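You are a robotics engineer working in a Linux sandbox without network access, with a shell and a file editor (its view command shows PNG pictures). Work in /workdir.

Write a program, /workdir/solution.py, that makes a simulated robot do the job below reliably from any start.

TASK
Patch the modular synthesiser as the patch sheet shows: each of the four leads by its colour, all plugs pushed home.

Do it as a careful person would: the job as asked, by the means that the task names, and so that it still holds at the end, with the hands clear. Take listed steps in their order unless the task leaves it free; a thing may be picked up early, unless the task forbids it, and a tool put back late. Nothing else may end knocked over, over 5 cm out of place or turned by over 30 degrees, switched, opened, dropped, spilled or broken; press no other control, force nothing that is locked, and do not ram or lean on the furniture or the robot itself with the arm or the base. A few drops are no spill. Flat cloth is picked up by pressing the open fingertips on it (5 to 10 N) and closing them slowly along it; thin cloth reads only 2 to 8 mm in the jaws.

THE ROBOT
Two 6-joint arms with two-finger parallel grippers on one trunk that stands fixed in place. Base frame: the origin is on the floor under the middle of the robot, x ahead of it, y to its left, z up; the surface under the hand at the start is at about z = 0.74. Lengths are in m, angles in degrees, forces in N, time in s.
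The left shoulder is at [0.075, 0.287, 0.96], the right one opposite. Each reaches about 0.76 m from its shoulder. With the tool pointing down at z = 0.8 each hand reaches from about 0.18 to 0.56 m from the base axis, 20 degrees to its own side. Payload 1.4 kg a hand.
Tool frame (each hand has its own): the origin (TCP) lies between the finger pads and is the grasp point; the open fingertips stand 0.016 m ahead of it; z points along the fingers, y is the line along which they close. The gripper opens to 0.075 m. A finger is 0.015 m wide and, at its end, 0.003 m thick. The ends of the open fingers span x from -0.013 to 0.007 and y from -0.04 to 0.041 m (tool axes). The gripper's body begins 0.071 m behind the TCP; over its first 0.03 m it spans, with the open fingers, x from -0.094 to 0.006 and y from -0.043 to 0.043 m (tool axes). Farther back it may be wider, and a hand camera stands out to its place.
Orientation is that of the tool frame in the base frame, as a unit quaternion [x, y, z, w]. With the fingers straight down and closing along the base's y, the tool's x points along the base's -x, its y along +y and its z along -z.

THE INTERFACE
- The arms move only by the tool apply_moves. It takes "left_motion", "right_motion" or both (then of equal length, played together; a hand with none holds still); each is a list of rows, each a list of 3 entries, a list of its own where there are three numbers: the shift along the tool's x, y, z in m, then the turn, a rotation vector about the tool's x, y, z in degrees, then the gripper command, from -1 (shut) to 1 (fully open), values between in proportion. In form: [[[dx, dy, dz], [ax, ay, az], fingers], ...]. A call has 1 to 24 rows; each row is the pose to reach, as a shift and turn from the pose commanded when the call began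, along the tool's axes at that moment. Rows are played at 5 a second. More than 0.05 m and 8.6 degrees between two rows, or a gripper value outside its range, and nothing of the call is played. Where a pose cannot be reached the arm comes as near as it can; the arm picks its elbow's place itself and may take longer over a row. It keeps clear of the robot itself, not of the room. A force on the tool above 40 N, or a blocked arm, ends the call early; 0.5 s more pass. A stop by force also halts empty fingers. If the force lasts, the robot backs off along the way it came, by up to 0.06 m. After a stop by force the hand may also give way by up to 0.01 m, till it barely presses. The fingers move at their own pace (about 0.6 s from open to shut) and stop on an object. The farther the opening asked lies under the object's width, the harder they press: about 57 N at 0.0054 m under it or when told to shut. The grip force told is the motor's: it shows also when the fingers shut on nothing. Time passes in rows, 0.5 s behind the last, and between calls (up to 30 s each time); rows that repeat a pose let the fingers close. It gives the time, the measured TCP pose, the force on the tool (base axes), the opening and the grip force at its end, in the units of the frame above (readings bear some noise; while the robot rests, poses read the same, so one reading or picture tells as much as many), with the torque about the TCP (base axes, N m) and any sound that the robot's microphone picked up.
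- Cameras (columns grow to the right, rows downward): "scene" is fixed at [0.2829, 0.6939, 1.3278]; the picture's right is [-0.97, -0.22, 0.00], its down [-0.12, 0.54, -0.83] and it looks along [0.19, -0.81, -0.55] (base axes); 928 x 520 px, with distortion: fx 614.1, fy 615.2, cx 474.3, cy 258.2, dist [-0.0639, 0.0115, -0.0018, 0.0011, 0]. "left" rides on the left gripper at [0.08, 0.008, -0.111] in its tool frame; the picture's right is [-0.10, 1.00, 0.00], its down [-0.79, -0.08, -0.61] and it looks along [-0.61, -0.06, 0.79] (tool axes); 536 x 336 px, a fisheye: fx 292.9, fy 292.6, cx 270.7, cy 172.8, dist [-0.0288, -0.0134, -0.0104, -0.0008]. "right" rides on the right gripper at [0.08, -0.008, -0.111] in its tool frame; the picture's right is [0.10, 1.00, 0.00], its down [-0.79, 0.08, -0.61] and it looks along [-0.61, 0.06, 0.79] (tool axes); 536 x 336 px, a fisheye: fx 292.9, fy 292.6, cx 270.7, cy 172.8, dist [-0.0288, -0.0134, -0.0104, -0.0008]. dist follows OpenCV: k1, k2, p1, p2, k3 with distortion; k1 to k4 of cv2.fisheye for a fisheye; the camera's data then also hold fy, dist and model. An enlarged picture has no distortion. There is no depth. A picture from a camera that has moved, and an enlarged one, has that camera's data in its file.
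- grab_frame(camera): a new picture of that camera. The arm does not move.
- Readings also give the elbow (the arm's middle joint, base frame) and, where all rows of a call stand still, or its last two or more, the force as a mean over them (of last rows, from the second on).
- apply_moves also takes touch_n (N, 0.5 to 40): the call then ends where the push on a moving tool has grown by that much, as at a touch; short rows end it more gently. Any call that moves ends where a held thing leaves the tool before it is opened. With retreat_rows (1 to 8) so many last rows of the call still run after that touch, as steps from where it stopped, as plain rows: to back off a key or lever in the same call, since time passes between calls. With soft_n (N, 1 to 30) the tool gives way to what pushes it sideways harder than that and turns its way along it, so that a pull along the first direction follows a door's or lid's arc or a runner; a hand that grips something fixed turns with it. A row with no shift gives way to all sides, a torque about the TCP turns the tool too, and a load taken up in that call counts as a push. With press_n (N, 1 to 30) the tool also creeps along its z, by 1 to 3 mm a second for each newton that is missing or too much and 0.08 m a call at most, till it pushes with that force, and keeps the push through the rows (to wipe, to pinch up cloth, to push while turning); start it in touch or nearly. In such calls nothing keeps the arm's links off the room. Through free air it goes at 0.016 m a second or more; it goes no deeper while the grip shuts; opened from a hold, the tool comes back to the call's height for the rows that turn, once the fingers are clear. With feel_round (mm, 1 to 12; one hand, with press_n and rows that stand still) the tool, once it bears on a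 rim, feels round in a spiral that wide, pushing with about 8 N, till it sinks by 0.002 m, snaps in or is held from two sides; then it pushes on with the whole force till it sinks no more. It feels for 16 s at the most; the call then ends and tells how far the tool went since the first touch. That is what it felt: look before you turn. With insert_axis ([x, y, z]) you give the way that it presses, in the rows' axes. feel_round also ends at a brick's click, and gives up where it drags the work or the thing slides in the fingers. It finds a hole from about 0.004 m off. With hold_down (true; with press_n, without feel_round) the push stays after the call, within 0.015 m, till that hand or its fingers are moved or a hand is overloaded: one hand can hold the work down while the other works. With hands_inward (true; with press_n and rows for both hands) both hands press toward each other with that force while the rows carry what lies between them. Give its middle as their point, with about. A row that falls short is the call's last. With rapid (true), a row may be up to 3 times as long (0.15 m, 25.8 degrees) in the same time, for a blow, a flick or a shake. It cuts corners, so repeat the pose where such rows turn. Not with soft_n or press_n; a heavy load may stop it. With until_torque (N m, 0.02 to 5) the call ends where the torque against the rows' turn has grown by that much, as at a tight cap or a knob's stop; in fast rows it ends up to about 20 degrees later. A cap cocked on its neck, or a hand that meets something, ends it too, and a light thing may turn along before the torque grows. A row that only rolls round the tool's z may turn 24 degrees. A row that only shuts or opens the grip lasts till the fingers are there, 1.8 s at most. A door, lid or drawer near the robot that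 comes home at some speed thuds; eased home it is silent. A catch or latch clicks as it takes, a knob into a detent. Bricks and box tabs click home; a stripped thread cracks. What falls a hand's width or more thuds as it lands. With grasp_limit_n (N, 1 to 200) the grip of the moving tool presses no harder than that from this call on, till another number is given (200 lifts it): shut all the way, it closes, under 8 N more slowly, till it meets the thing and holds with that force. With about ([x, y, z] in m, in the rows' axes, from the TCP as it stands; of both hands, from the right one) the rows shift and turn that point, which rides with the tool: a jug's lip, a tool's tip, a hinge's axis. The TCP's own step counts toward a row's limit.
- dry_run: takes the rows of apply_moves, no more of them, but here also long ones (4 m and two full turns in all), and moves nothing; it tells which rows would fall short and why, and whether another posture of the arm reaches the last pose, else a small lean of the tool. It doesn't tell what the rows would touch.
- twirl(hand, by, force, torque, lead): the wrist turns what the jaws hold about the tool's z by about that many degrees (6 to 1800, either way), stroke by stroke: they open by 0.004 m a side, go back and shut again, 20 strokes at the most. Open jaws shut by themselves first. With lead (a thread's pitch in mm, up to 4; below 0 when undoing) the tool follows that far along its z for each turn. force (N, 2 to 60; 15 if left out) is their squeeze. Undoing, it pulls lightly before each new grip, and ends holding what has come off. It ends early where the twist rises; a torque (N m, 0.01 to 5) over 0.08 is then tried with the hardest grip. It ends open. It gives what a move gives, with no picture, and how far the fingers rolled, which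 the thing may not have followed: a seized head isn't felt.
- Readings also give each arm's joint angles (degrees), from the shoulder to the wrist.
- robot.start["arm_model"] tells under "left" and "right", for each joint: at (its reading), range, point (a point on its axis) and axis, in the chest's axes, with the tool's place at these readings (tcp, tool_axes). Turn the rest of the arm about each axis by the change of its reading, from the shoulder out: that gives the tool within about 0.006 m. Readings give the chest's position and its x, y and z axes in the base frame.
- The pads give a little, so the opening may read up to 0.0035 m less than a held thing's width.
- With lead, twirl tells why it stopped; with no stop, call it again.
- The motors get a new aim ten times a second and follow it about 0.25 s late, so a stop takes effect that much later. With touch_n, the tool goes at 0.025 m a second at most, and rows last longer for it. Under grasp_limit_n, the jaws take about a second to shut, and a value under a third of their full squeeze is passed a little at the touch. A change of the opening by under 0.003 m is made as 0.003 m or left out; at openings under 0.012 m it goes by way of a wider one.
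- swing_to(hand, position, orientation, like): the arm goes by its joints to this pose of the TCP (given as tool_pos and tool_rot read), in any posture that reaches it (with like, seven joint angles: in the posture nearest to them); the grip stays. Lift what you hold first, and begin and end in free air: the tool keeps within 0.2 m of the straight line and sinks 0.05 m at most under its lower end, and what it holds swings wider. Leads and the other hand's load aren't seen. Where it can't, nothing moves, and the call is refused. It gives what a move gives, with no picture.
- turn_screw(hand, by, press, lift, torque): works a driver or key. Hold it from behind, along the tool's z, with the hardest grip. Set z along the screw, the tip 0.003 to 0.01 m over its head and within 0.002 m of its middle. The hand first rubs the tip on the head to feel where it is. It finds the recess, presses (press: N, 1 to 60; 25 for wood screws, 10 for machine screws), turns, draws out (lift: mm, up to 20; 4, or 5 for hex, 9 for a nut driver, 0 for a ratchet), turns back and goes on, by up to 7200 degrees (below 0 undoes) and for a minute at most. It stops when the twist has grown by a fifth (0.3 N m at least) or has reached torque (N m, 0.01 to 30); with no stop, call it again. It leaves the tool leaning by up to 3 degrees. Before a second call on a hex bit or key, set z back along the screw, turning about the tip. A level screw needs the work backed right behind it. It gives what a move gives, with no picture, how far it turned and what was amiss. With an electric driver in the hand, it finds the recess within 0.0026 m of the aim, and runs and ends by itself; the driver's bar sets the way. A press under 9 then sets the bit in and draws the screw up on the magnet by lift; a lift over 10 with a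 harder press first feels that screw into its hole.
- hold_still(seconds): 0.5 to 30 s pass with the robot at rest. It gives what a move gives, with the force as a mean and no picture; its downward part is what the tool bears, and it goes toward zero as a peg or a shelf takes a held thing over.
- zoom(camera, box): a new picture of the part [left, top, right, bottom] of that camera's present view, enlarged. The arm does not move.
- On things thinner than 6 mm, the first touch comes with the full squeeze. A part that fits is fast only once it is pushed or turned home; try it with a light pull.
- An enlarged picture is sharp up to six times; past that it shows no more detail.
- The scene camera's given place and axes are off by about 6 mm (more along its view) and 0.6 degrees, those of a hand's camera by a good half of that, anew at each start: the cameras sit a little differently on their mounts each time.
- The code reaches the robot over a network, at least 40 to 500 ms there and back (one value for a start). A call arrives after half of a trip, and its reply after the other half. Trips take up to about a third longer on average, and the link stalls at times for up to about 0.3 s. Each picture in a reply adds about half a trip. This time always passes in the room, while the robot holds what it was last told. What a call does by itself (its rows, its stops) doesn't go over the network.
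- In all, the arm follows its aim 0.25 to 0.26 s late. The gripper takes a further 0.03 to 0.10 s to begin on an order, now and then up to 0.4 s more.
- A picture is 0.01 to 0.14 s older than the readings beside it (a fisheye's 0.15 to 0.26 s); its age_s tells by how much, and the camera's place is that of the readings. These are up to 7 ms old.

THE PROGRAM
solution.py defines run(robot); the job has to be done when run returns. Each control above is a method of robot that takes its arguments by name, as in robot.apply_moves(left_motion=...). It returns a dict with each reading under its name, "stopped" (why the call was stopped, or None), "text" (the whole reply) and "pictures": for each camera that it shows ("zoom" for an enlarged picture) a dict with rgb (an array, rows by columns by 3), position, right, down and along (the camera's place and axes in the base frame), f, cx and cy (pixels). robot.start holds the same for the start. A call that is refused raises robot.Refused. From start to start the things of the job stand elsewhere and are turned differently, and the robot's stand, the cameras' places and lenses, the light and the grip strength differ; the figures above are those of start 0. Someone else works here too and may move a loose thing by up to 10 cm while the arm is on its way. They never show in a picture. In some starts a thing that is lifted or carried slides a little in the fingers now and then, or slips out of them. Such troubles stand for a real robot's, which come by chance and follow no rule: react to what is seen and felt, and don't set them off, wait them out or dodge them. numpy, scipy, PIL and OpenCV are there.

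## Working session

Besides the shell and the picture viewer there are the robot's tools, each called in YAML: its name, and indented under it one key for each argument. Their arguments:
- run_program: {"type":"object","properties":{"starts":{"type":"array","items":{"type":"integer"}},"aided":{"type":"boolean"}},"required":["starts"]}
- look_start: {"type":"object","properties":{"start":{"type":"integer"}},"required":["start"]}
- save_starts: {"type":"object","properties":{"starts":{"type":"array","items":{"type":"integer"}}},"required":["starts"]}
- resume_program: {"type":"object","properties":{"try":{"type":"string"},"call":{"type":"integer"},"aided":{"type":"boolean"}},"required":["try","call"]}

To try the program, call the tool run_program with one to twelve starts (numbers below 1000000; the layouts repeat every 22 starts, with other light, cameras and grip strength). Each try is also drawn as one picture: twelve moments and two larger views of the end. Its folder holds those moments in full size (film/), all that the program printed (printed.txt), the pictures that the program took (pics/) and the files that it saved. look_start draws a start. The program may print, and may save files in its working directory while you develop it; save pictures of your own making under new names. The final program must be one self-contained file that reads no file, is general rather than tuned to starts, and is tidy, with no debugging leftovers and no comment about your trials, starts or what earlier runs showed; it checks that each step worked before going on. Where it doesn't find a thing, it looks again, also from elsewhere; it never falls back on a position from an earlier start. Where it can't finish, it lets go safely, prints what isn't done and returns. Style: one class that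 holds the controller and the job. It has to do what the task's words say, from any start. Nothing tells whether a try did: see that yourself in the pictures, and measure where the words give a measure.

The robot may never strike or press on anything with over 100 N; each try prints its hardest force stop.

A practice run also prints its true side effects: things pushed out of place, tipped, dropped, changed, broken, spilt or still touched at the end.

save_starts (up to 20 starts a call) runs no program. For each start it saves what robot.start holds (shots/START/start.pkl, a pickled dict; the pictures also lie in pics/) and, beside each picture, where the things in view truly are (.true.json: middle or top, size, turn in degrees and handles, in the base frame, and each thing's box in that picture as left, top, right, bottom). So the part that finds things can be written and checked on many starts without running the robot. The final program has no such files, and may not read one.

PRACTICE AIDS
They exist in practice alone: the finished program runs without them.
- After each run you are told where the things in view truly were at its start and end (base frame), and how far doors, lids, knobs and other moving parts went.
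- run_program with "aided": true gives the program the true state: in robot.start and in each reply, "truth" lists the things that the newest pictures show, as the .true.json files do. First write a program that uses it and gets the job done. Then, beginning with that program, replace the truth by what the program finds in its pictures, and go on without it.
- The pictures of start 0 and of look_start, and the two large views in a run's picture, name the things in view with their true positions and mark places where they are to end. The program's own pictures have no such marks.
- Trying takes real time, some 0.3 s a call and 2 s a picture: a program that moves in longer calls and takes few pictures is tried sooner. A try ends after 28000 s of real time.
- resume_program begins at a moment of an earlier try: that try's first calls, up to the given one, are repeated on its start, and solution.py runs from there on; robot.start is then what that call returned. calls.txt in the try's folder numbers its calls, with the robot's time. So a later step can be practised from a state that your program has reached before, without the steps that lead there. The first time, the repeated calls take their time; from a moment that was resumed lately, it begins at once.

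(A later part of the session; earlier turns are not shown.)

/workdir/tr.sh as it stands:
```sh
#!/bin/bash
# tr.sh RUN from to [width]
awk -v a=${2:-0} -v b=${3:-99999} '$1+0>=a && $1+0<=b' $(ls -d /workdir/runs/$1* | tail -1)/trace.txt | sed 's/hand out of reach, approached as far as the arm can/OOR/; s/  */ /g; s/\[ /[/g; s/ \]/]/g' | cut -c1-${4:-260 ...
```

run_program:
  starts: [3,5,9]
  aided: true

```text
start 3: the program ran to its end; ended at 118 s after 120 calls; force stops 0; side effects: ms red lead a is still touched; ms red lead b is still touched; picture: runs/013_start3/film.png
truly, at the start (base frame, m): red synthesiser lead middle [0.376, 0.058, 0.743]; red patch plug middle [0.305, 0.12, 0.745], turned -118.0 degrees; red patch plug middle [0.284, 0.081, 0.745], turned -118.0 degrees; yellow synthesiser lead middle [0.483, -0.211, 0.743]; yellow patch plug middle [0.389, -0.222, 0.745], turned -69.0 degrees; yellow patch plug middle [0.405, -0.263, 0.745], turned -69.0 degrees; green synthesiser lead middle [0.361, 0.276, 0.743]; green patch plug middle [0.268, 0.268, 0.745], turned -71.0 degrees; green patch plug middle [0.282, 0.226, 0.745], turned -71.0 degrees; blue synthesiser lead middle [0.476, -0.046, 0.743]; blue patch plug middle [0.386, -0.073, 0.745], turned -60.0 degrees; blue patch plug middle [0.408, -0.111, 0.745], turned -60.0 degrees; oscillator knob middle [0.565, 0.096, 0.805], turned to 0.0 degrees (shut -135.0, open 135.0); filter knob middle [0.562, 0.036, 0.805], turned to 0.0 degrees (shut -135.0, open 135.0); wave knob middle [0.559, -0.023, 0.805], turned to 0.0 degrees (shut -135.0, open 135.0); modular synthesiser middle [0.537, -0.022, 0.77], turned -93.0 degrees
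truly, at the end (base frame, m): red synthesiser lead middle [0.499, 0.045, 0.92]; red patch plug middle [0.538, 0.111, 0.822], turned -112.0 degrees; red patch plug middle [0.446, -0.023, 0.855], turned -69.0 degrees; yellow synthesiser lead middle [0.483, -0.211, 0.743]; yellow patch plug middle [0.389, -0.222, 0.745], turned -69.0 degrees; yellow patch plug middle [0.405, -0.263, 0.745], turned -69.0 degrees; green synthesiser lead middle [0.361, 0.276, 0.743]; green patch plug middle [0.268, 0.268, 0.745], turned -71.0 degrees; green patch plug middle [0.282, 0.226, 0.745], turned -71.0 degrees; blue synthesiser lead middle [0.476, -0.046, 0.743]; blue patch plug middle [0.386, -0.073, 0.745], turned -60.0 degrees; blue patch plug middle [0.408, -0.111, 0.745], turned -60.0 degrees; oscillator knob middle [0.565, 0.096, 0.805], turned to 0.0 degrees (shut -135.0, open 135.0); filter knob middle [0.562, 0.036, 0.805], turned to 0.0 degrees (shut -135.0, open 135.0); wave knob middle [0.559, -0.023, 0.805], turned to 0.0 degrees (shut -135.0, open 135.0); modular synthesiser middle [0.537, -0.022, 0.77], turned -93.0 degrees
truly, parts that move: oscillator knob turns from -135 (shut) to 135 (open) degrees: 0 at the start, 0 to 0 on the way, 0 at the end; filter knob turns from -135 (shut) to 135 (open) degrees: 0 at the start, 0 to 0 on the way, 0 at the end; wave knob turns from -135 (shut) to 135 (open) degrees: 0 at the start, 0 to 0 on the way, 0 at the end; amplifier knob turns from -135 (shut) to 135 (open) degrees: 0 at the start, 0 to 0 on the way, 0 at the end; envelope knob turns from -135 (shut) to 135 (open) degrees: 0 at the start, 0 to 0 on the way, 0 at the end
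FAILED RuntimeError('a red plug does not find its jack')
calls 120 real 179

start 5: the program ran to its end; ended at 44 s after 34 calls; force stops 0; side effects: ms red lead b is still touched; picture: runs/013_start5/film.png
truly, at the start (base frame, m): red synthesiser lead middle [0.408, 0.205, 0.743]; red patch plug middle [0.314, 0.199, 0.745], turned -73.0 degrees; red patch plug middle [0.327, 0.157, 0.745], turned -73.0 degrees; yellow synthesiser lead middle [0.446, -0.12, 0.743]; yellow patch plug middle [0.355, -0.096, 0.745], turned -91.0 degrees; yellow patch plug middle [0.354, -0.14, 0.745], turned -91.0 degrees; green synthesiser lead middle [0.442, 0.314, 0.743]; green patch plug middle [0.374, 0.38, 0.745], turned -120.0 degrees; green patch plug middle [0.352, 0.342, 0.745], turned -120.0 degrees; blue synthesiser lead middle [0.441, 0.066, 0.743]; blue patch plug middle [0.348, 0.076, 0.745], turned -83.0 degrees; blue patch plug middle [0.353, 0.033, 0.745], turned -83.0 degrees; oscillator knob middle [0.593, 0.248, 0.805], turned to -0.0 degrees (shut -135.0, open 135.0); filter knob middle [0.59, 0.188, 0.805], turned to -0.0 degrees (shut -135.0, open 135.0); wave knob middle [0.587, 0.129, 0.805], turned to -0.0 degrees (shut -135.0, open 135.0); modular synthesiser middle [0.565, 0.13, 0.77], turned -93.0 degrees
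truly, at the end (base frame, m): red synthesiser lead middle [0.408, 0.205, 0.743]; red patch plug middle [0.314, 0.199, 0.745], turned -73.0 degrees; red patch plug middle [0.328, 0.157, 0.745], turned -72.0 degrees; yellow synthesiser lead middle [0.446, -0.12, 0.743]; yellow patch plug middle [0.355, -0.096, 0.745], turned -91.0 degrees; yellow patch plug middle [0.354, -0.14, 0.745], turned -91.0 degrees; green synthesiser lead middle [0.442, 0.314, 0.743]; green patch plug middle [0.374, 0.38, 0.745], turned -120.0 degrees; green patch plug middle [0.352, 0.342, 0.745], turned -120.0 degrees; blue synthesiser lead middle [0.441, 0.066, 0.743]; blue patch plug middle [0.348, 0.076, 0.745], turned -83.0 degrees; blue patch plug middle [0.353, 0.033, 0.745], turned -83.0 degrees; modular synthesiser middle [0.565, 0.13, 0.77], turned -93.0 degrees; wave knob middle [0.587, 0.129, 0.805], turned to -0.0 degrees (shut -135.0, open 135.0); filter knob middle [0.59, 0.188, 0.805], turned to -0.0 degrees (shut -135.0, open 135.0); envelope knob middle [0.584, 0.069, 0.805], turned to -0.0 degrees (shut -135.0, open 135.0)
truly, parts that move: oscillator knob turns from -135 (shut) to 135 (open) degrees: -0 at the start, -0 to -0 on the way, -0 at the end; filter knob turns from -135 (shut) to 135 (open) degrees: -0 at the start, -0 to -0 on the way, -0 at the end; wave knob turns from -135 (shut) to 135 (open) degrees: -0 at the start, -0 to -0 on the way, -0 at the end; envelope knob turns from -135 (shut) to 135 (open) degrees: -0 at the start, -0 to -0 on the way, -0 at the end; amplifier knob turns from -135 (shut) to 135 (open) degrees: -0 at the start, -0 to -0 on the way, -0 at the end
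FAILED RuntimeError('the left hand did not get where it was sent')
calls 34 real 40

start 9: the program ran to its end; ended at 366 s after 391 calls; force stops 0; side effects: ms red lead a is still touched; ms red lead b is still touched; ms red lead is still touched; picture: runs/013_start9/film.png
truly, at the start (base frame, m): red synthesiser lead middle [0.436, -0.03, 0.743]; red patch plug middle [0.344, -0.049, 0.745], turned -65.0 degrees; red patch plug middle [0.362, -0.088, 0.745], turned -65.0 degrees; yellow synthesiser lead middle [0.418, -0.26, 0.743]; yellow patch plug middle [0.332, -0.22, 0.745], turned -101.0 degrees; yellow patch plug middle [0.323, -0.264, 0.745], turned -101.0 degrees; green synthesiser lead middle [0.377, 0.083, 0.743]; green patch plug middle [0.283, 0.096, 0.745], turned -84.0 degrees; green patch plug middle [0.288, 0.053, 0.745], turned -84.0 degrees; blue synthesiser lead middle [0.472, -0.159, 0.743]; blue patch plug middle [0.382, -0.132, 0.745], turned -93.0 degrees; blue patch plug middle [0.379, -0.176, 0.745], turned -93.0 degrees; amplifier knob middle [0.563, -0.208, 0.805], turned to -0.0 degrees (shut -135.0, open 135.0); envelope knob middle [0.564, -0.148, 0.805], turned to -0.0 degrees (shut -135.0, open 135.0); wave knob middle [0.566, -0.088, 0.805], turned to -0.0 degrees (shut -135.0, open 135.0); modular synthesiser middle [0.544, -0.087, 0.77], turned -92.0 degrees
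truly, at the end (base frame, m): red synthesiser lead middle [0.501, -0.012, 0.915]; red patch plug middle [0.538, 0.047, 0.819], turned -108.0 degrees; red patch plug middle [0.455, -0.089, 0.856], turned -87.0 degrees; yellow synthesiser lead middle [0.418, -0.26, 0.743]; yellow patch plug middle [0.332, -0.22, 0.745], turned -101.0 degrees; yellow patch plug middle [0.323, -0.264, 0.745], turned -101.0 degrees; green synthesiser lead middle [0.361, 0.083, 0.743]; green patch plug middle [0.267, 0.095, 0.745], turned -83.0 degrees; green patch plug middle [0.273, 0.06, 0.745], turned -91.0 degrees; blue synthesiser lead middle [0.472, -0.159, 0.743]; blue patch plug middle [0.382, -0.132, 0.745], turned -93.0 degrees; blue patch plug middle [0.379, -0.176, 0.745], turned -93.0 degrees; oscillator knob middle [0.569, 0.032, 0.805], turned to -0.0 degrees (shut -135.0, open 135.0); filter knob middle [0.568, -0.028, 0.805], turned to -0.0 degrees (shut -135.0, open 135.0); wave knob middle [0.566, -0.088, 0.805], turned to -0.0 degrees (shut -135.0, open 135.0); modular synthesiser middle [0.544, -0.087, 0.77], turned -92.0 degrees
truly, parts that move: amplifier knob turns from -135 (shut) to 135 (open) degrees: -0 at the start, -0 to -0 on the way, -0 at the end; envelope knob turns from -135 (shut) to 135 (open) degrees: -0 at the start, -0 to -0 on the way, -0 at the end; wave knob turns from -135 (shut) to 135 (open) degrees: -0 at the start, -0 to -0 on the way, -0 at the end; oscillator knob turns from -135 (shut) to 135 (open) degrees: -0 at the start, -0 to -0 on the way, -0 at the end; filter knob turns from -135 (shut) to 135 (open) degrees: -0 at the start, -0 to -0 on the way, -0 at the end
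FAILED RuntimeError('a red plug does not find its jack')
calls 391 real 523
```

```bash
cd /workdir && ./tr.sh 013_start3 36 105 230; ./tr.sh 013_start5 22
```

```text
 36 mv t41 r2.8 8 l [326.7 129.4 1001.4] [1.3 -3. -1.3] F[-1. 0.3 -1.7] w74.9 
 37 < survey [[<[310.5 57.1 745.2] h-60>],arr]
 37 > pick left red <[310.5 57.1 745.2] h-60> carrying_grasp
 38 dry left hand would fall short: row 3 (row 3: the arm would meet the other arm; short by 0.033 m and 0.0 degrees; no clear posture reaches the last pose from here; it does with the tool turned by [-8.0, 1
 39 dry left hand would fall short: row 1, 2, 3 (row 1: the arm would meet the other arm; short by 0.03 m and 10.0 degrees; no clear posture reaches the last pose from here; it does with the tool turned by [-
 41 mv t46 r2.9 13 l [316.6 58.7 798.7] [-58.5 10.7 -2.4] F[0.3 0.3 -0.2] w60.0 
 42 plug_near <[311.1 54.5 747.] h-60> err [0.1 -6.1 1.9] -2 tilt -0.5 true 0
 43 dry left hand would fall short: row 2, 3 (row 2: the arm would meet the other arm; short by 0.021 m and 0.0 degrees; no clear posture reaches the last pose from here; it does with the tool turned by [-8.0
 44 dry left hand would fall short: row 1, 2, 3 (row 1: the arm would meet the other arm; short by 0.017 m and 12.0 degrees; no clear posture reaches the last pose from here; it does with the tool turned by [
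 46 mv t49 r1.6 5 l [317.2 60.2 768.2] [-58.4 10.4 -2.6] F[-1.2 2.1 0.6] w30.0 
 47 plug_near <[311.8 55.4 747.6] h-60> err [0.9 -5.2 2.4] -2 tilt -0.8 true 0
 48 dry left hand would fall short: row 2, 3 (row 2: the arm would meet the other arm; short by 0.017 m and 0.0 degrees; no clear posture reaches the last pose from here; it does with the tool turned by [-8.0
 49 dry left hand would fall short: row 1, 2, 3 (row 1: the arm would meet the other arm; short by 0.033 m and 12.0 degrees; no clear posture reaches the last pose from here; it does with the tool turned by [
 51 mv t51 r1.2 3 l [317.9 57.4 756.1] [-58.6 10.8 -2.5] F[-0.2 1. 4.2] w30.0 
 51 > shut_on left red <[311.8 55.4 747.6] h-60>
 52 mv t52 r1.8 2 l [317.7 57.3 756.2] [-58.7 10.5 -2.4] F[-0.5 0.7 0.7] w9.1 
 53 inspect True tip in tool [26.7 0.1 5.8] axis -12.8 -0.0
 53 < shut_on True
 53 < pick True
 53 > free_spot left arr
 53 < free_spot <[270. 80. 745.1] h15>
 53 > set_down left <[270. 80. 745.1] h15>
 55 mv t58 r9.9 18 l [299.8 90.9 757.5] [15.7 5.3 -0.2] F[0.2 -0.3 2.] w9.1 
 55 < set_down <[290.5 77.1 745.7] h15>
 55 > regrip left red <[290.5 77.1 745.7] h15>
 57 mv t59 r2.5 2 l [300. 90.9 757.5] [15.9 5.3 -0.] F[-0.8 -0.6 0.7] w13.2 
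 58 mv t61 r5.1 8 l [314.1 89. 769.6] [16.1 -40.5 -1.8] F[-1.6 -0.5 0.7] w13.2 
 59 > leave_plug left
 60 mv t63 r3.6 2 l [314.5 89. 770.7] [16.4 -40.8 -1.4] F[-0.9 -0.4 1.9] w30.2 
 61 mv t64 r3.1 3 l [314.7 89.1 820.4] [16.5 -41.1 -1.2] F[-1.3 -0.3 -0.1] w30.2 
 61 < regrip False
 61 > survey red 1
 62 mv t66 r4.2 7 l [329.3 127.8 998.2] [1.6 -2.9 -1.3] F[0.3 -0.3 -0.4] w30.2 
 63 < survey [[<[293.7 91.6 744.7] h-34>],arr]
 64 > pick left red <[293.7 91.6 744.7] h-34> plugging_grasp
 66 mv t70 r5.0 11 l [312. 92.3 801.1] [-33.4 -32.1 -2.7] F[0.1 1. -0.8] w60.2 
 67 plug_near <[293.5 89.4 747.9] h-35> err [-0.3 -5.3 3.] -2 tilt 0.6 true 0
 69 mv t73 r3.0 5 l [309.1 86.9 778.5] [-33.5 -32.5 -2.6] F[-1.2 -0.3 0.3] w30.2 
 70 plug_near <[293.5 88.9 749.3] h-35> err [-0.3 -5.8 4.] -2 tilt -1.6 true 0
 72 mv t75 r2.7 4 l [309.5 87.7 765.7] [-33.8 -32.3 -2.9] F[-0.3 -0.3 2.2] w30.2 
 72 > shut_on left red <[293.5 88.9 749.3] h-35>
 73 mv t76 r2.7 2 l [309.4 88.1 765.6] [-34. -32.3 -2.8] F[1.2 -1.2 2.7] w9.6 
 74 inspect True tip in tool [22.6 0. 25.6] axis 28.4 0.1
 74 < shut_on True
 74 < pick True
 74 > plug_in red
 74 > bring_lead left [-12. 135. 0.]
 75 mv t82 r9.2 21 l [485.7 121.5 853.2] [-24.3 59.4 -0.2] F[1.4 0.2 -0.8] w9.6 r [434.4 -22. 870.5] [20.9 50.8 2.] F[-1.9 -1.5 0.] w9.6 
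 75 > enter left red [-12. 135. 0.]
 76 sight True <[539.1 -35.4 798.5] h-4> pitch -0.0 tip [-53.7 133.9 31.8] true plug [493. 114. 854.] tilt 0
 77 mv t84 r2.5 4 l [525.8 121.4 834.5] [-22.5 59.1 -0.5] F[-0.5 0.7 0.2] w9.6 
 78 inspect True tip in tool [22.5 -0. 25.6] axis 28.4 0.1
 79 sight True <[540. -35.5 798.9] h-4> pitch 0.3 tip [-14.3 135.6 13.] true plug [532. 113. 836.] tilt 0
 80 mv t86 r2.2 3 l [528.7 120.7 826.7] [-22.4 59.8 -0.5] F[0.2 0.3 0.1] w9.6 
 81 sight True <[540. -36.2 798.8] h-4> pitch -0.3 tip [-10.8 135.6 5.6] true plug [536. 113. 828.] tilt 1
 82 mv t87 r1.7 2 l [528.3 120.1 826.2] [-23. 59.7 0.1] F[0.2 0.6 0.8] w9.6 
 83 sight True <[540.2 -37.3 798.7] h-4> pitch -0.3 tip [-11.3 136.2 5.1] true plug [536. 114. 827.] tilt 1
 84 mv t89 r1.6 2 l [527.2 119.4 823.5] [-22.5 59.3 -0.6] F[-0.2 -0.3 0.6] w9.6 
 85 sight True <[539.4 -37.8 798.9] h-4> pitch 0.3 tip [-12.1 136. 2.1] true plug [535. 113. 825.] tilt 0
 86 mv t90 r1.5 2 l [526.9 119.6 823.1] [-22.5 59.3 -0.6] F[0.3 0. 0.1] w9.6 
 87 sight True <[539.4 -37.6 798.9] h-4> pitch 0.3 tip [-12.4 135.9 1.7] true plug [534. 113. 824.] tilt 0
 88 mv t92 r2.1 3 l [530.1 116.6 820.4] [-22.9 60.5 -0.2] F[-1.3 0.7 1.2] w9.6 
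 89 mv t93 r1.9 3 l [526.3 119.6 834.4] [-22.8 59.5 -0.1] F[-0.1 0.6 -1.] w9.6 
 90 inspect True tip in tool [22.5 -0. 25.6] axis 28.4 0.2
 91 sight True <[539.4 -36.1 798.9] h-4> pitch -0.0 tip [-13.1 134.5 13.] true plug [533. 112. 835.] tilt 0
 92 mv t96 r2.1 3 l [526.9 119.2 827.2] [-22.7 59.3 -0.2] F[-0.5 -0.3 1.1] w9.6 
 93 sight True <[539.9 -36.5 798.9] h-4> pitch 0.1 tip [-12.9 134.4 5.9] true plug [534. 112. 828.] tilt 0
 94 mv t97 r1.5 2 l [527.2 119.6 825.9] [-22.9 59.3 -0.1] F[-1.4 0.1 0.5] w9.6 
 95 sight True <[540.4 -35.9 798.9] h-4> pitch 0.1 tip [-12.7 134.3 4.6] true plug [534. 112. 827.] tilt 0
 96 mv t98 r1.8 2 l [527.5 119.8 824.3] [-22.7 59.3 -0.2] F[-0.4 -0.5 -0.5] w9.6 
 97 sight True <[540.6 -35.8 799.] h-4> pitch 0.1 tip [-12.5 134.5 2.8] true plug [534. 112. 825.] tilt 0
 98 mv t100 r2.2 3 l [533.8 118.8 820.1] [-23. 61.3 -0.3] F[-0.7 0.2 1.7] w9.6 
 99 mv t102 r2.0 3 l [527.4 121.2 831.9] [-22.3 59. -0.6] F[-0.7 0.5 0.5] w9.6 
100 inspect True tip in tool [22.5 -0. 25.6] axis 28.4 0.2
101 sight True <[539.4 -36.6 799.] h-4> pitch 0.5 tip [-12.2 136.6 10.3] true plug [534. 114. 833.] tilt 1
102 mv t104 r1.8 2 l [529.8 119.5 831.8] [-22.9 60. 0.1] F[0. -0.2 1.3] w9.6 
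103 sight True <[538.5 -37.5 799.] h-4> pitch -0.6 tip [-8.8 135.9 10.6] true plug [537. 113. 833.] tilt 1
104 mv t105 r1.7 2 l [525.9 118.1 824.] [-23.1 59.6 -0.4] F[1.6 0.3 0.8] w9.6 
105 sight True <[539.3 -37.1 799.] h-4> pitch -0.0 tip [-13.3 133.8 2.7] true plug [533. 112. 825.] tilt 0
 22 < survey [[<[309.2 155.1 745.8] h17>,<[296.3 197. 745.8] h17>],arr]
 22 > take_plug right red [[<[309.2 155.1 745.8] h17>,<[296.3 197. 745.8] h17>],arr]
 23 mv t30 r1.7 10 l [314.8 424.8 969.5] [2.4 -1.3 -0.3] F[-0.9 -0.1 -0.8] w74.9 
 23 > pick right red <[309.2 155.1 745.8] h17> carrying_grasp
 25 mv t34 r1.7 13 r [323.9 160.2 800.9] [16.3 11.9 1.3] F[-1.3 -3.4 0.3] w59.8 
 26 plug_near <[310.2 155.6 747.3] h18> err [-7.3 1.7 2.6] 1 tilt 1.5 true 0
 28 mv t37 r1.0 5 r [325.2 161.2 773.6] [16.2 12.5 1.1] F[-0.4 0.4 0.7] w30.1 
 29 plug_near <[309.6 155.5 748.3] h18> err [-7.9 1.5 3.4] 1 tilt 0.7 true 0
 31 mv t40 r0.9 4 r [325.3 160.6 760.6] [16.5 12.6 1.1] F[0.1 0.1 2.6] w30.1 
 31 > shut_on right red <[309.6 155.5 748.3] h18>
 32 mv t41 r1.4 2 r [325.3 160.5 760.6] [16.9 12.4 0.9] F[-0.7 -1. 0.9] w9.1 
 33 inspect True tip in tool [27.1 -0. 6.4] axis -11.6 0.1
 33 < shut_on True
 33 < pick True
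 33 > free_spot right arr
 33 < free_spot <[260. -40. 745.1] h-15>
 33 > set_down right <[260. -40. 745.1] h-15>
 34 mv t44 r2.3 7 l [316.2 275.4 969.1] [2.3 -1.7 -0.9] F[-0.9 0.8 -1.7] w74.9 ['left OOR: row 5 (row 5: the arm would meet the other arm; short by 0.008 m and 0.0 degrees)']
 34 ! set_down RuntimeError('the left hand did not get where it was sent')
 34 ! take_plug RuntimeError('the left hand did not get where it was sent')
 34 ! take_lead RuntimeError('the left hand did not get where it was sent')
 34 
```

```bash
cd /workdir && ./tr.sh 013_start9 20 150 200 | grep -v ' mv '
```

```text
 22 < survey [[<[329.5 -51.6 745.2] h26>,<[347.8 -91.3 745.1] h26>],arr]
 22 > take_plug left red [[<[329.5 -51.6 745.2] h26>,<[347.8 -91.3 745.1] h26>],arr]
 23 > pick left red <[329.5 -51.6 745.2] h26> carrying_grasp
 26 plug_near <[330.4 -55.2 747.5] h25> err [-4.6 -2. 2.5] -0 tilt -0.2 true 0
 29 plug_near <[329.9 -55.8 748.6] h25> err [-5. -2.6 3.4] -0 tilt -1.3 true 0
 31 > shut_on left red <[329.9 -55.8 748.6] h25>
 33 inspect True tip in tool [26.9 -0. 9.9] axis -1.5 0.0
 33 < shut_on True
 33 < pick True
 33 > free_spot left arr
 33 < free_spot <[270. 140. 745.1] h15>
 33 > set_down left <[270. 140. 745.1] h15>
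 35 < set_down <[270.6 139.1 744.7] h15>
 35 > regrip left red <[270.6 139.1 744.7] h15>
 39 > leave_plug left
 41 < regrip False
 41 > survey red 2
 44 < survey [[<[357.1 -20. 744.8] h65>,<[271.8 141.6 744.9] h-2>],arr]
 45 > pick left red <[271.8 141.6 744.9] h-2> carrying_grasp
 48 plug_near <[270.7 140. 746.3] h-2> err [-6.3 -1.4 0.9] -0 tilt -2.0 true 0
 51 plug_near <[270.5 139.7 746.9] h-2> err [-6.5 -1.6 1.5] -0 tilt -2.4 true 0
 53 > shut_on left red <[270.5 139.7 746.9] h-2>
 55 inspect True tip in tool [26.9 0. 9.2] axis -2.5 0.0
 55 < shut_on True
 55 < pick True
 55 > free_spot left arr
 55 < free_spot <[270. 140. 745.1] h15>
 55 > set_down left <[270. 140. 745.1] h15>
 57 < set_down <[270. 138. 744.6] h15>
 57 > regrip left red <[270. 138. 744.6] h15>
 61 > leave_plug left
 63 < regrip False
 63 > survey red 2
 66 < survey [[<[357.1 -18.2 743.9] h65>,<[271.5 139.1 745.3] h-2>],arr]
 67 > pick left red <[271.5 139.1 745.3] h-2> carrying_grasp
 70 plug_near <[271.4 137.6 745.7] h-2> err [-5.6 -0.7 0.5] 0 tilt -1.5 true 0
 73 plug_near <[270.7 137.4 746.8] h-2> err [-6.3 -1. 1.4] 0 tilt -2.2 true 0
 75 > shut_on left red <[270.7 137.4 746.8] h-2>
 77 inspect True tip in tool [27.4 0. 9.2] axis -2.4 -0.0
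 77 < shut_on True
 77 < pick True
 77 > free_spot left arr
 77 < free_spot <[270. 140. 745.1] h15>
 77 > set_down left <[270. 140. 745.1] h15>
 79 < set_down <[271.1 138.1 744.6] h15>
 79 > regrip left red <[271.1 138.1 744.6] h15>
 83 > leave_plug left
 85 < regrip False
 85 > survey red 2
 88 < survey [[<[358.2 -16. 744.7] h64>,<[274.1 141. 745.3] h-2>],arr]
 89 > pick left red <[274.1 141. 745.3] h-2> carrying_grasp
 92 plug_near <[271.8 139. 745.7] h-2> err [-6.2 -1.4 0.5] -0 tilt -1.3 true 0
 95 plug_near <[271.5 139. 746.9] h-2> err [-6.5 -1.4 1.5] -0 tilt -2.3 true 0
 97 > shut_on left red <[271.5 139. 746.9] h-2>
 99 inspect True tip in tool [26.2 0.1 9.5] axis -1.9 0.0
 99 < shut_on True
 99 < pick True
 99 > free_spot left arr
 99 < free_spot <[270. 140. 745.1] h15>
 99 > set_down left <[270. 140. 745.1] h15>
101 < set_down <[271.1 138.1 744.7] h15>
101 > regrip left red <[271.1 138.1 744.7] h15>
105 > leave_plug left
107 < regrip False
107 > survey red 2
110 < survey [[<[357.8 -16.7 744.7] h64>,<[274.5 141.9 745.3] h-3>],arr]
111 > pick left red <[274.5 141.9 745.3] h-3> carrying_grasp
114 plug_near <[273. 141.1 745.8] h-3> err [-6. -1.4 0.5] 0 tilt -1.7 true 0
117 plug_near <[272.3 140.9 746.8] h-3> err [-6.7 -1.6 1.4] -0 tilt -2.2 true 0
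119 > shut_on left red <[272.3 140.9 746.8] h-3>
121 inspect True tip in tool [26.9 0.1 9.4] axis -2.1 -0.0
121 < shut_on True
121 < pick True
121 > free_spot left arr
121 < free_spot <[270. 140. 745.1] h15>
121 > set_down left <[270. 140. 745.1] h15>
123 < set_down <[269.6 138.7 744.7] h15>
123 > regrip left red <[269.6 138.7 744.7] h15>
127 > leave_plug left
129 < regrip False
129 > survey red 2
132 < survey [[<[355.7 -14.5 744.7] h63>,<[271. 141.7 745.2] h-2>],arr]
133 > pick left red <[271. 141.7 745.2] h-2> carrying_grasp
136 plug_near <[270.8 139.9 746.2] h-2> err [-6.2 -0.5 0.9] -0 tilt -2.1 true 0
139 plug_near <[270.5 139.9 747.1] h-2> err [-6.5 -0.5 1.7] -0 tilt -2.5 true 0
141 > shut_on left red <[270.5 139.9 747.1] h-2>
143 inspect True tip in tool [27.8 0.1 9.1] axis -2.6 -0.0
143 < shut_on True
143 < pick True
143 > free_spot left arr
143 < free_spot <[270. 140. 745.1] h15>
143 > set_down left <[270. 140. 745.1] h15>
145 < set_down <[269.8 138.7 744.8] h15>
145 > regrip left red <[269.8 138.7 744.8] h15>
149 > leave_plug left
```

```bash
cd /workdir; ls; wc -l src/*.py; cat build.sh; cat src/0_head.py src/a_geom.py
```

```text
__pycache__
build.sh
cal.pkl
dev.py
devlog.py
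ed.py
kin.py
lay.py
mont.py
pics
rect.py
runs
rv.py
shots
solution.py
src
start0
t1.py
t10.py
t11.py
t12.py
t13.py
t14.py
t15.py
t16.py
t17.py
t18.py
t2.py
t3.py
t4.py
t5.py
t6.py
t7.py
t8.py
t8b.py
t9.py
tr.sh
tv.py
view
   56 src/0_head.py
   60 src/a_geom.py
  215 src/b_panel.py
  164 src/c_plugs.py
  114 src/d_arms.py
  510 src/e_job.py
 1119 total
#!/bin/bash
# ./build.sh [final]
cd /workdir; cat src/[0a-z]_*.py > solution.py
[ "$1" = final ] || cat devlog.py >> solution.py
python -m py_compile solution.py && wc -l solution.py
from types import SimpleNamespace

import cv2
import numpy as np
from numpy.linalg import inv, norm
from scipy import ndimage
from scipy.optimize import least_squares
from scipy.spatial.transform import Rotation

TABLE_Z = 0.74
PANEL_Z = 0.798
PANEL_DEPTH = 0.13
MODULE_WIDTH = 0.06
KNOB_X = 0.0225
RING_RADIUS = 0.00525
JACKS = {name: np.array([x, y, 0.0]) for name, x, y in [
    ("OSCILLATOR RAMP", -0.012, 0.135), ("OSCILLATOR PULSE", -0.012, 0.105), ("OSCILLATOR PITCH", -0.045, 0.12),
    ("FILTER IN", -0.012, 0.075), ("FILTER OUT", -0.012, 0.045), ("FILTER CUTOFF", -0.045, 0.06),
    ("WAVE SINE", -0.012, 0.015), ("WAVE STEP", -0.012, -0.015),
    ("ENVELOPE GATE", -0.012, -0.045), ("ENVELOPE OUT", -0.012, -0.075),
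    ("AMPLIFIER IN", -0.012, -0.105), ("AMPLIFIER OUT", -0.012, -0.135), ("AMPLIFIER LEVEL", -0.045, -0.12)]}
MODULE_COLOURS = np.array([[180, 191, 203], [70, 73, 82], [143, 184, 206], [197, 197, 168], [74, 85, 100]], float)
RING_COLOUR = np.array([122, 134, 146.])
SCREW_COLOUR = np.array([178, 187, 198.])
CASE_COLOUR = np.array([30, 33, 35.])
CHEEK_COLOUR = np.array([150, 110, 90.])
PAPER_COLOUR = np.array([210, 213, 205.])



COLOURS = ("red", "blue", "yellow", "green")
PIN_LENGTH = 0.014
BARREL_LENGTH = 0.026
BARREL_RADIUS = 0.0051
# A plug's outline. Sides: distance from the barrel's face, radius, taper. Rims: distance, radius, offset, facing.
PLUG_SIDES = np.array([[along, BARREL_RADIUS, 0] for along in np.linspace(0.002, 0.0245, 16)]
                      + [[0.0006, 0.00485, -0.4], [0.0275, 0.0034, 0], [0.0287, 0.0034, 0], [0.031, 0.003, 0]])
PLUG_RIMS = np.array([[0, 0.00455, side, -1] for side in np.linspace(0.0021, 0.0039, 6)]
                     + [[0.026, 0.0047, side, 1] for side in (0.0038, 0.004, 0.0042)])

MAP_CORNER, MAP_CELL, MAP_SHAPE = np.array([0.15, -0.5, TABLE_Z + 0.002]), 0.004, (110, 250)

SIDES = {"left": 1, "right": -1}
OTHER = {"left": "right", "right": "left"}
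STIFFNESS = np.array([80, 80, 80, 10, 10, 10.])
FULL_WIDTH = 0.075
PICK_WIDTH = 0.03
CAGE_WIDTH = 0.0135
FINGERTIP = 0.016
GRIP_PLACE = 0.011
PICK_PITCHES = (-38, -34, -30)
BENCH_EDGE, BENCH_TOP = 0.17, 0.87
WIDE_BOX = [100, 0, 436, 336]
FINGER_BOX = [165, 60, 375, 270]
PANEL_BOX = [150, 0, 390, 240]
PLUG_BOX = [210, 90, 330, 210]
# ---------------------------------------------------------------- geometry

def frame(position=(0, 0, 0), rotation=np.eye(3)):
    """The 4 x 4 pose of a position and a rotation matrix."""
    pose = np.eye(4)
    pose[:3, :3], pose[:3, 3] = rotation, position
    return pose


def turn(vector):
    """The rotation matrix of a rotation vector in radians."""
    return cv2.Rodrigues(np.array(vector, float))[0]


def turn_vector(rotation):
    return Rotation.from_matrix(rotation).as_rotvec()


def flat_frame(position, heading):
    """A level frame whose x axis has this heading in degrees."""
    return frame(position, turn([0, 0, np.radians(heading)]))


def heading_of(pose):
    return np.degrees(np.arctan2(pose[1, 0], pose[0, 0]))


def shifted(pose, shift):
    return frame(pose[:3, 3] + shift, pose[:3, :3])


def nudged(pose, step, centre):
    """The pose shifted by step[:3] and turned by step[3:] about a centre, in its parent's axes."""
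    rotation = turn(step[3:])
    return frame(centre + rotation @ (pose[:3, 3] - centre) + step[:3], rotation @ pose[:3, :3])


def offset(pose, other, centre):
    """The step that nudges the other pose onto this one."""
    change = pose @ inv(other)
    return np.r_[placed(change, centre) - centre, turn_vector(change[:3, :3])]


def placed(pose, points):
    return np.asarray(points) @ pose[:3, :3].T + pose[:3, 3]


def unit(vectors):
    return vectors / (norm(vectors, axis=-1, keepdims=True) + 1e-12)


def grid(*axes):
    return np.stack(np.meshgrid(*axes, indexing="ij"), -1).reshape(-1, len(axes))




def levelled(panel):
    """A measured pose of the panel, set level at its known height."""
    return flat_frame([*panel[:2, 3], PANEL_Z], heading_of(panel))
```

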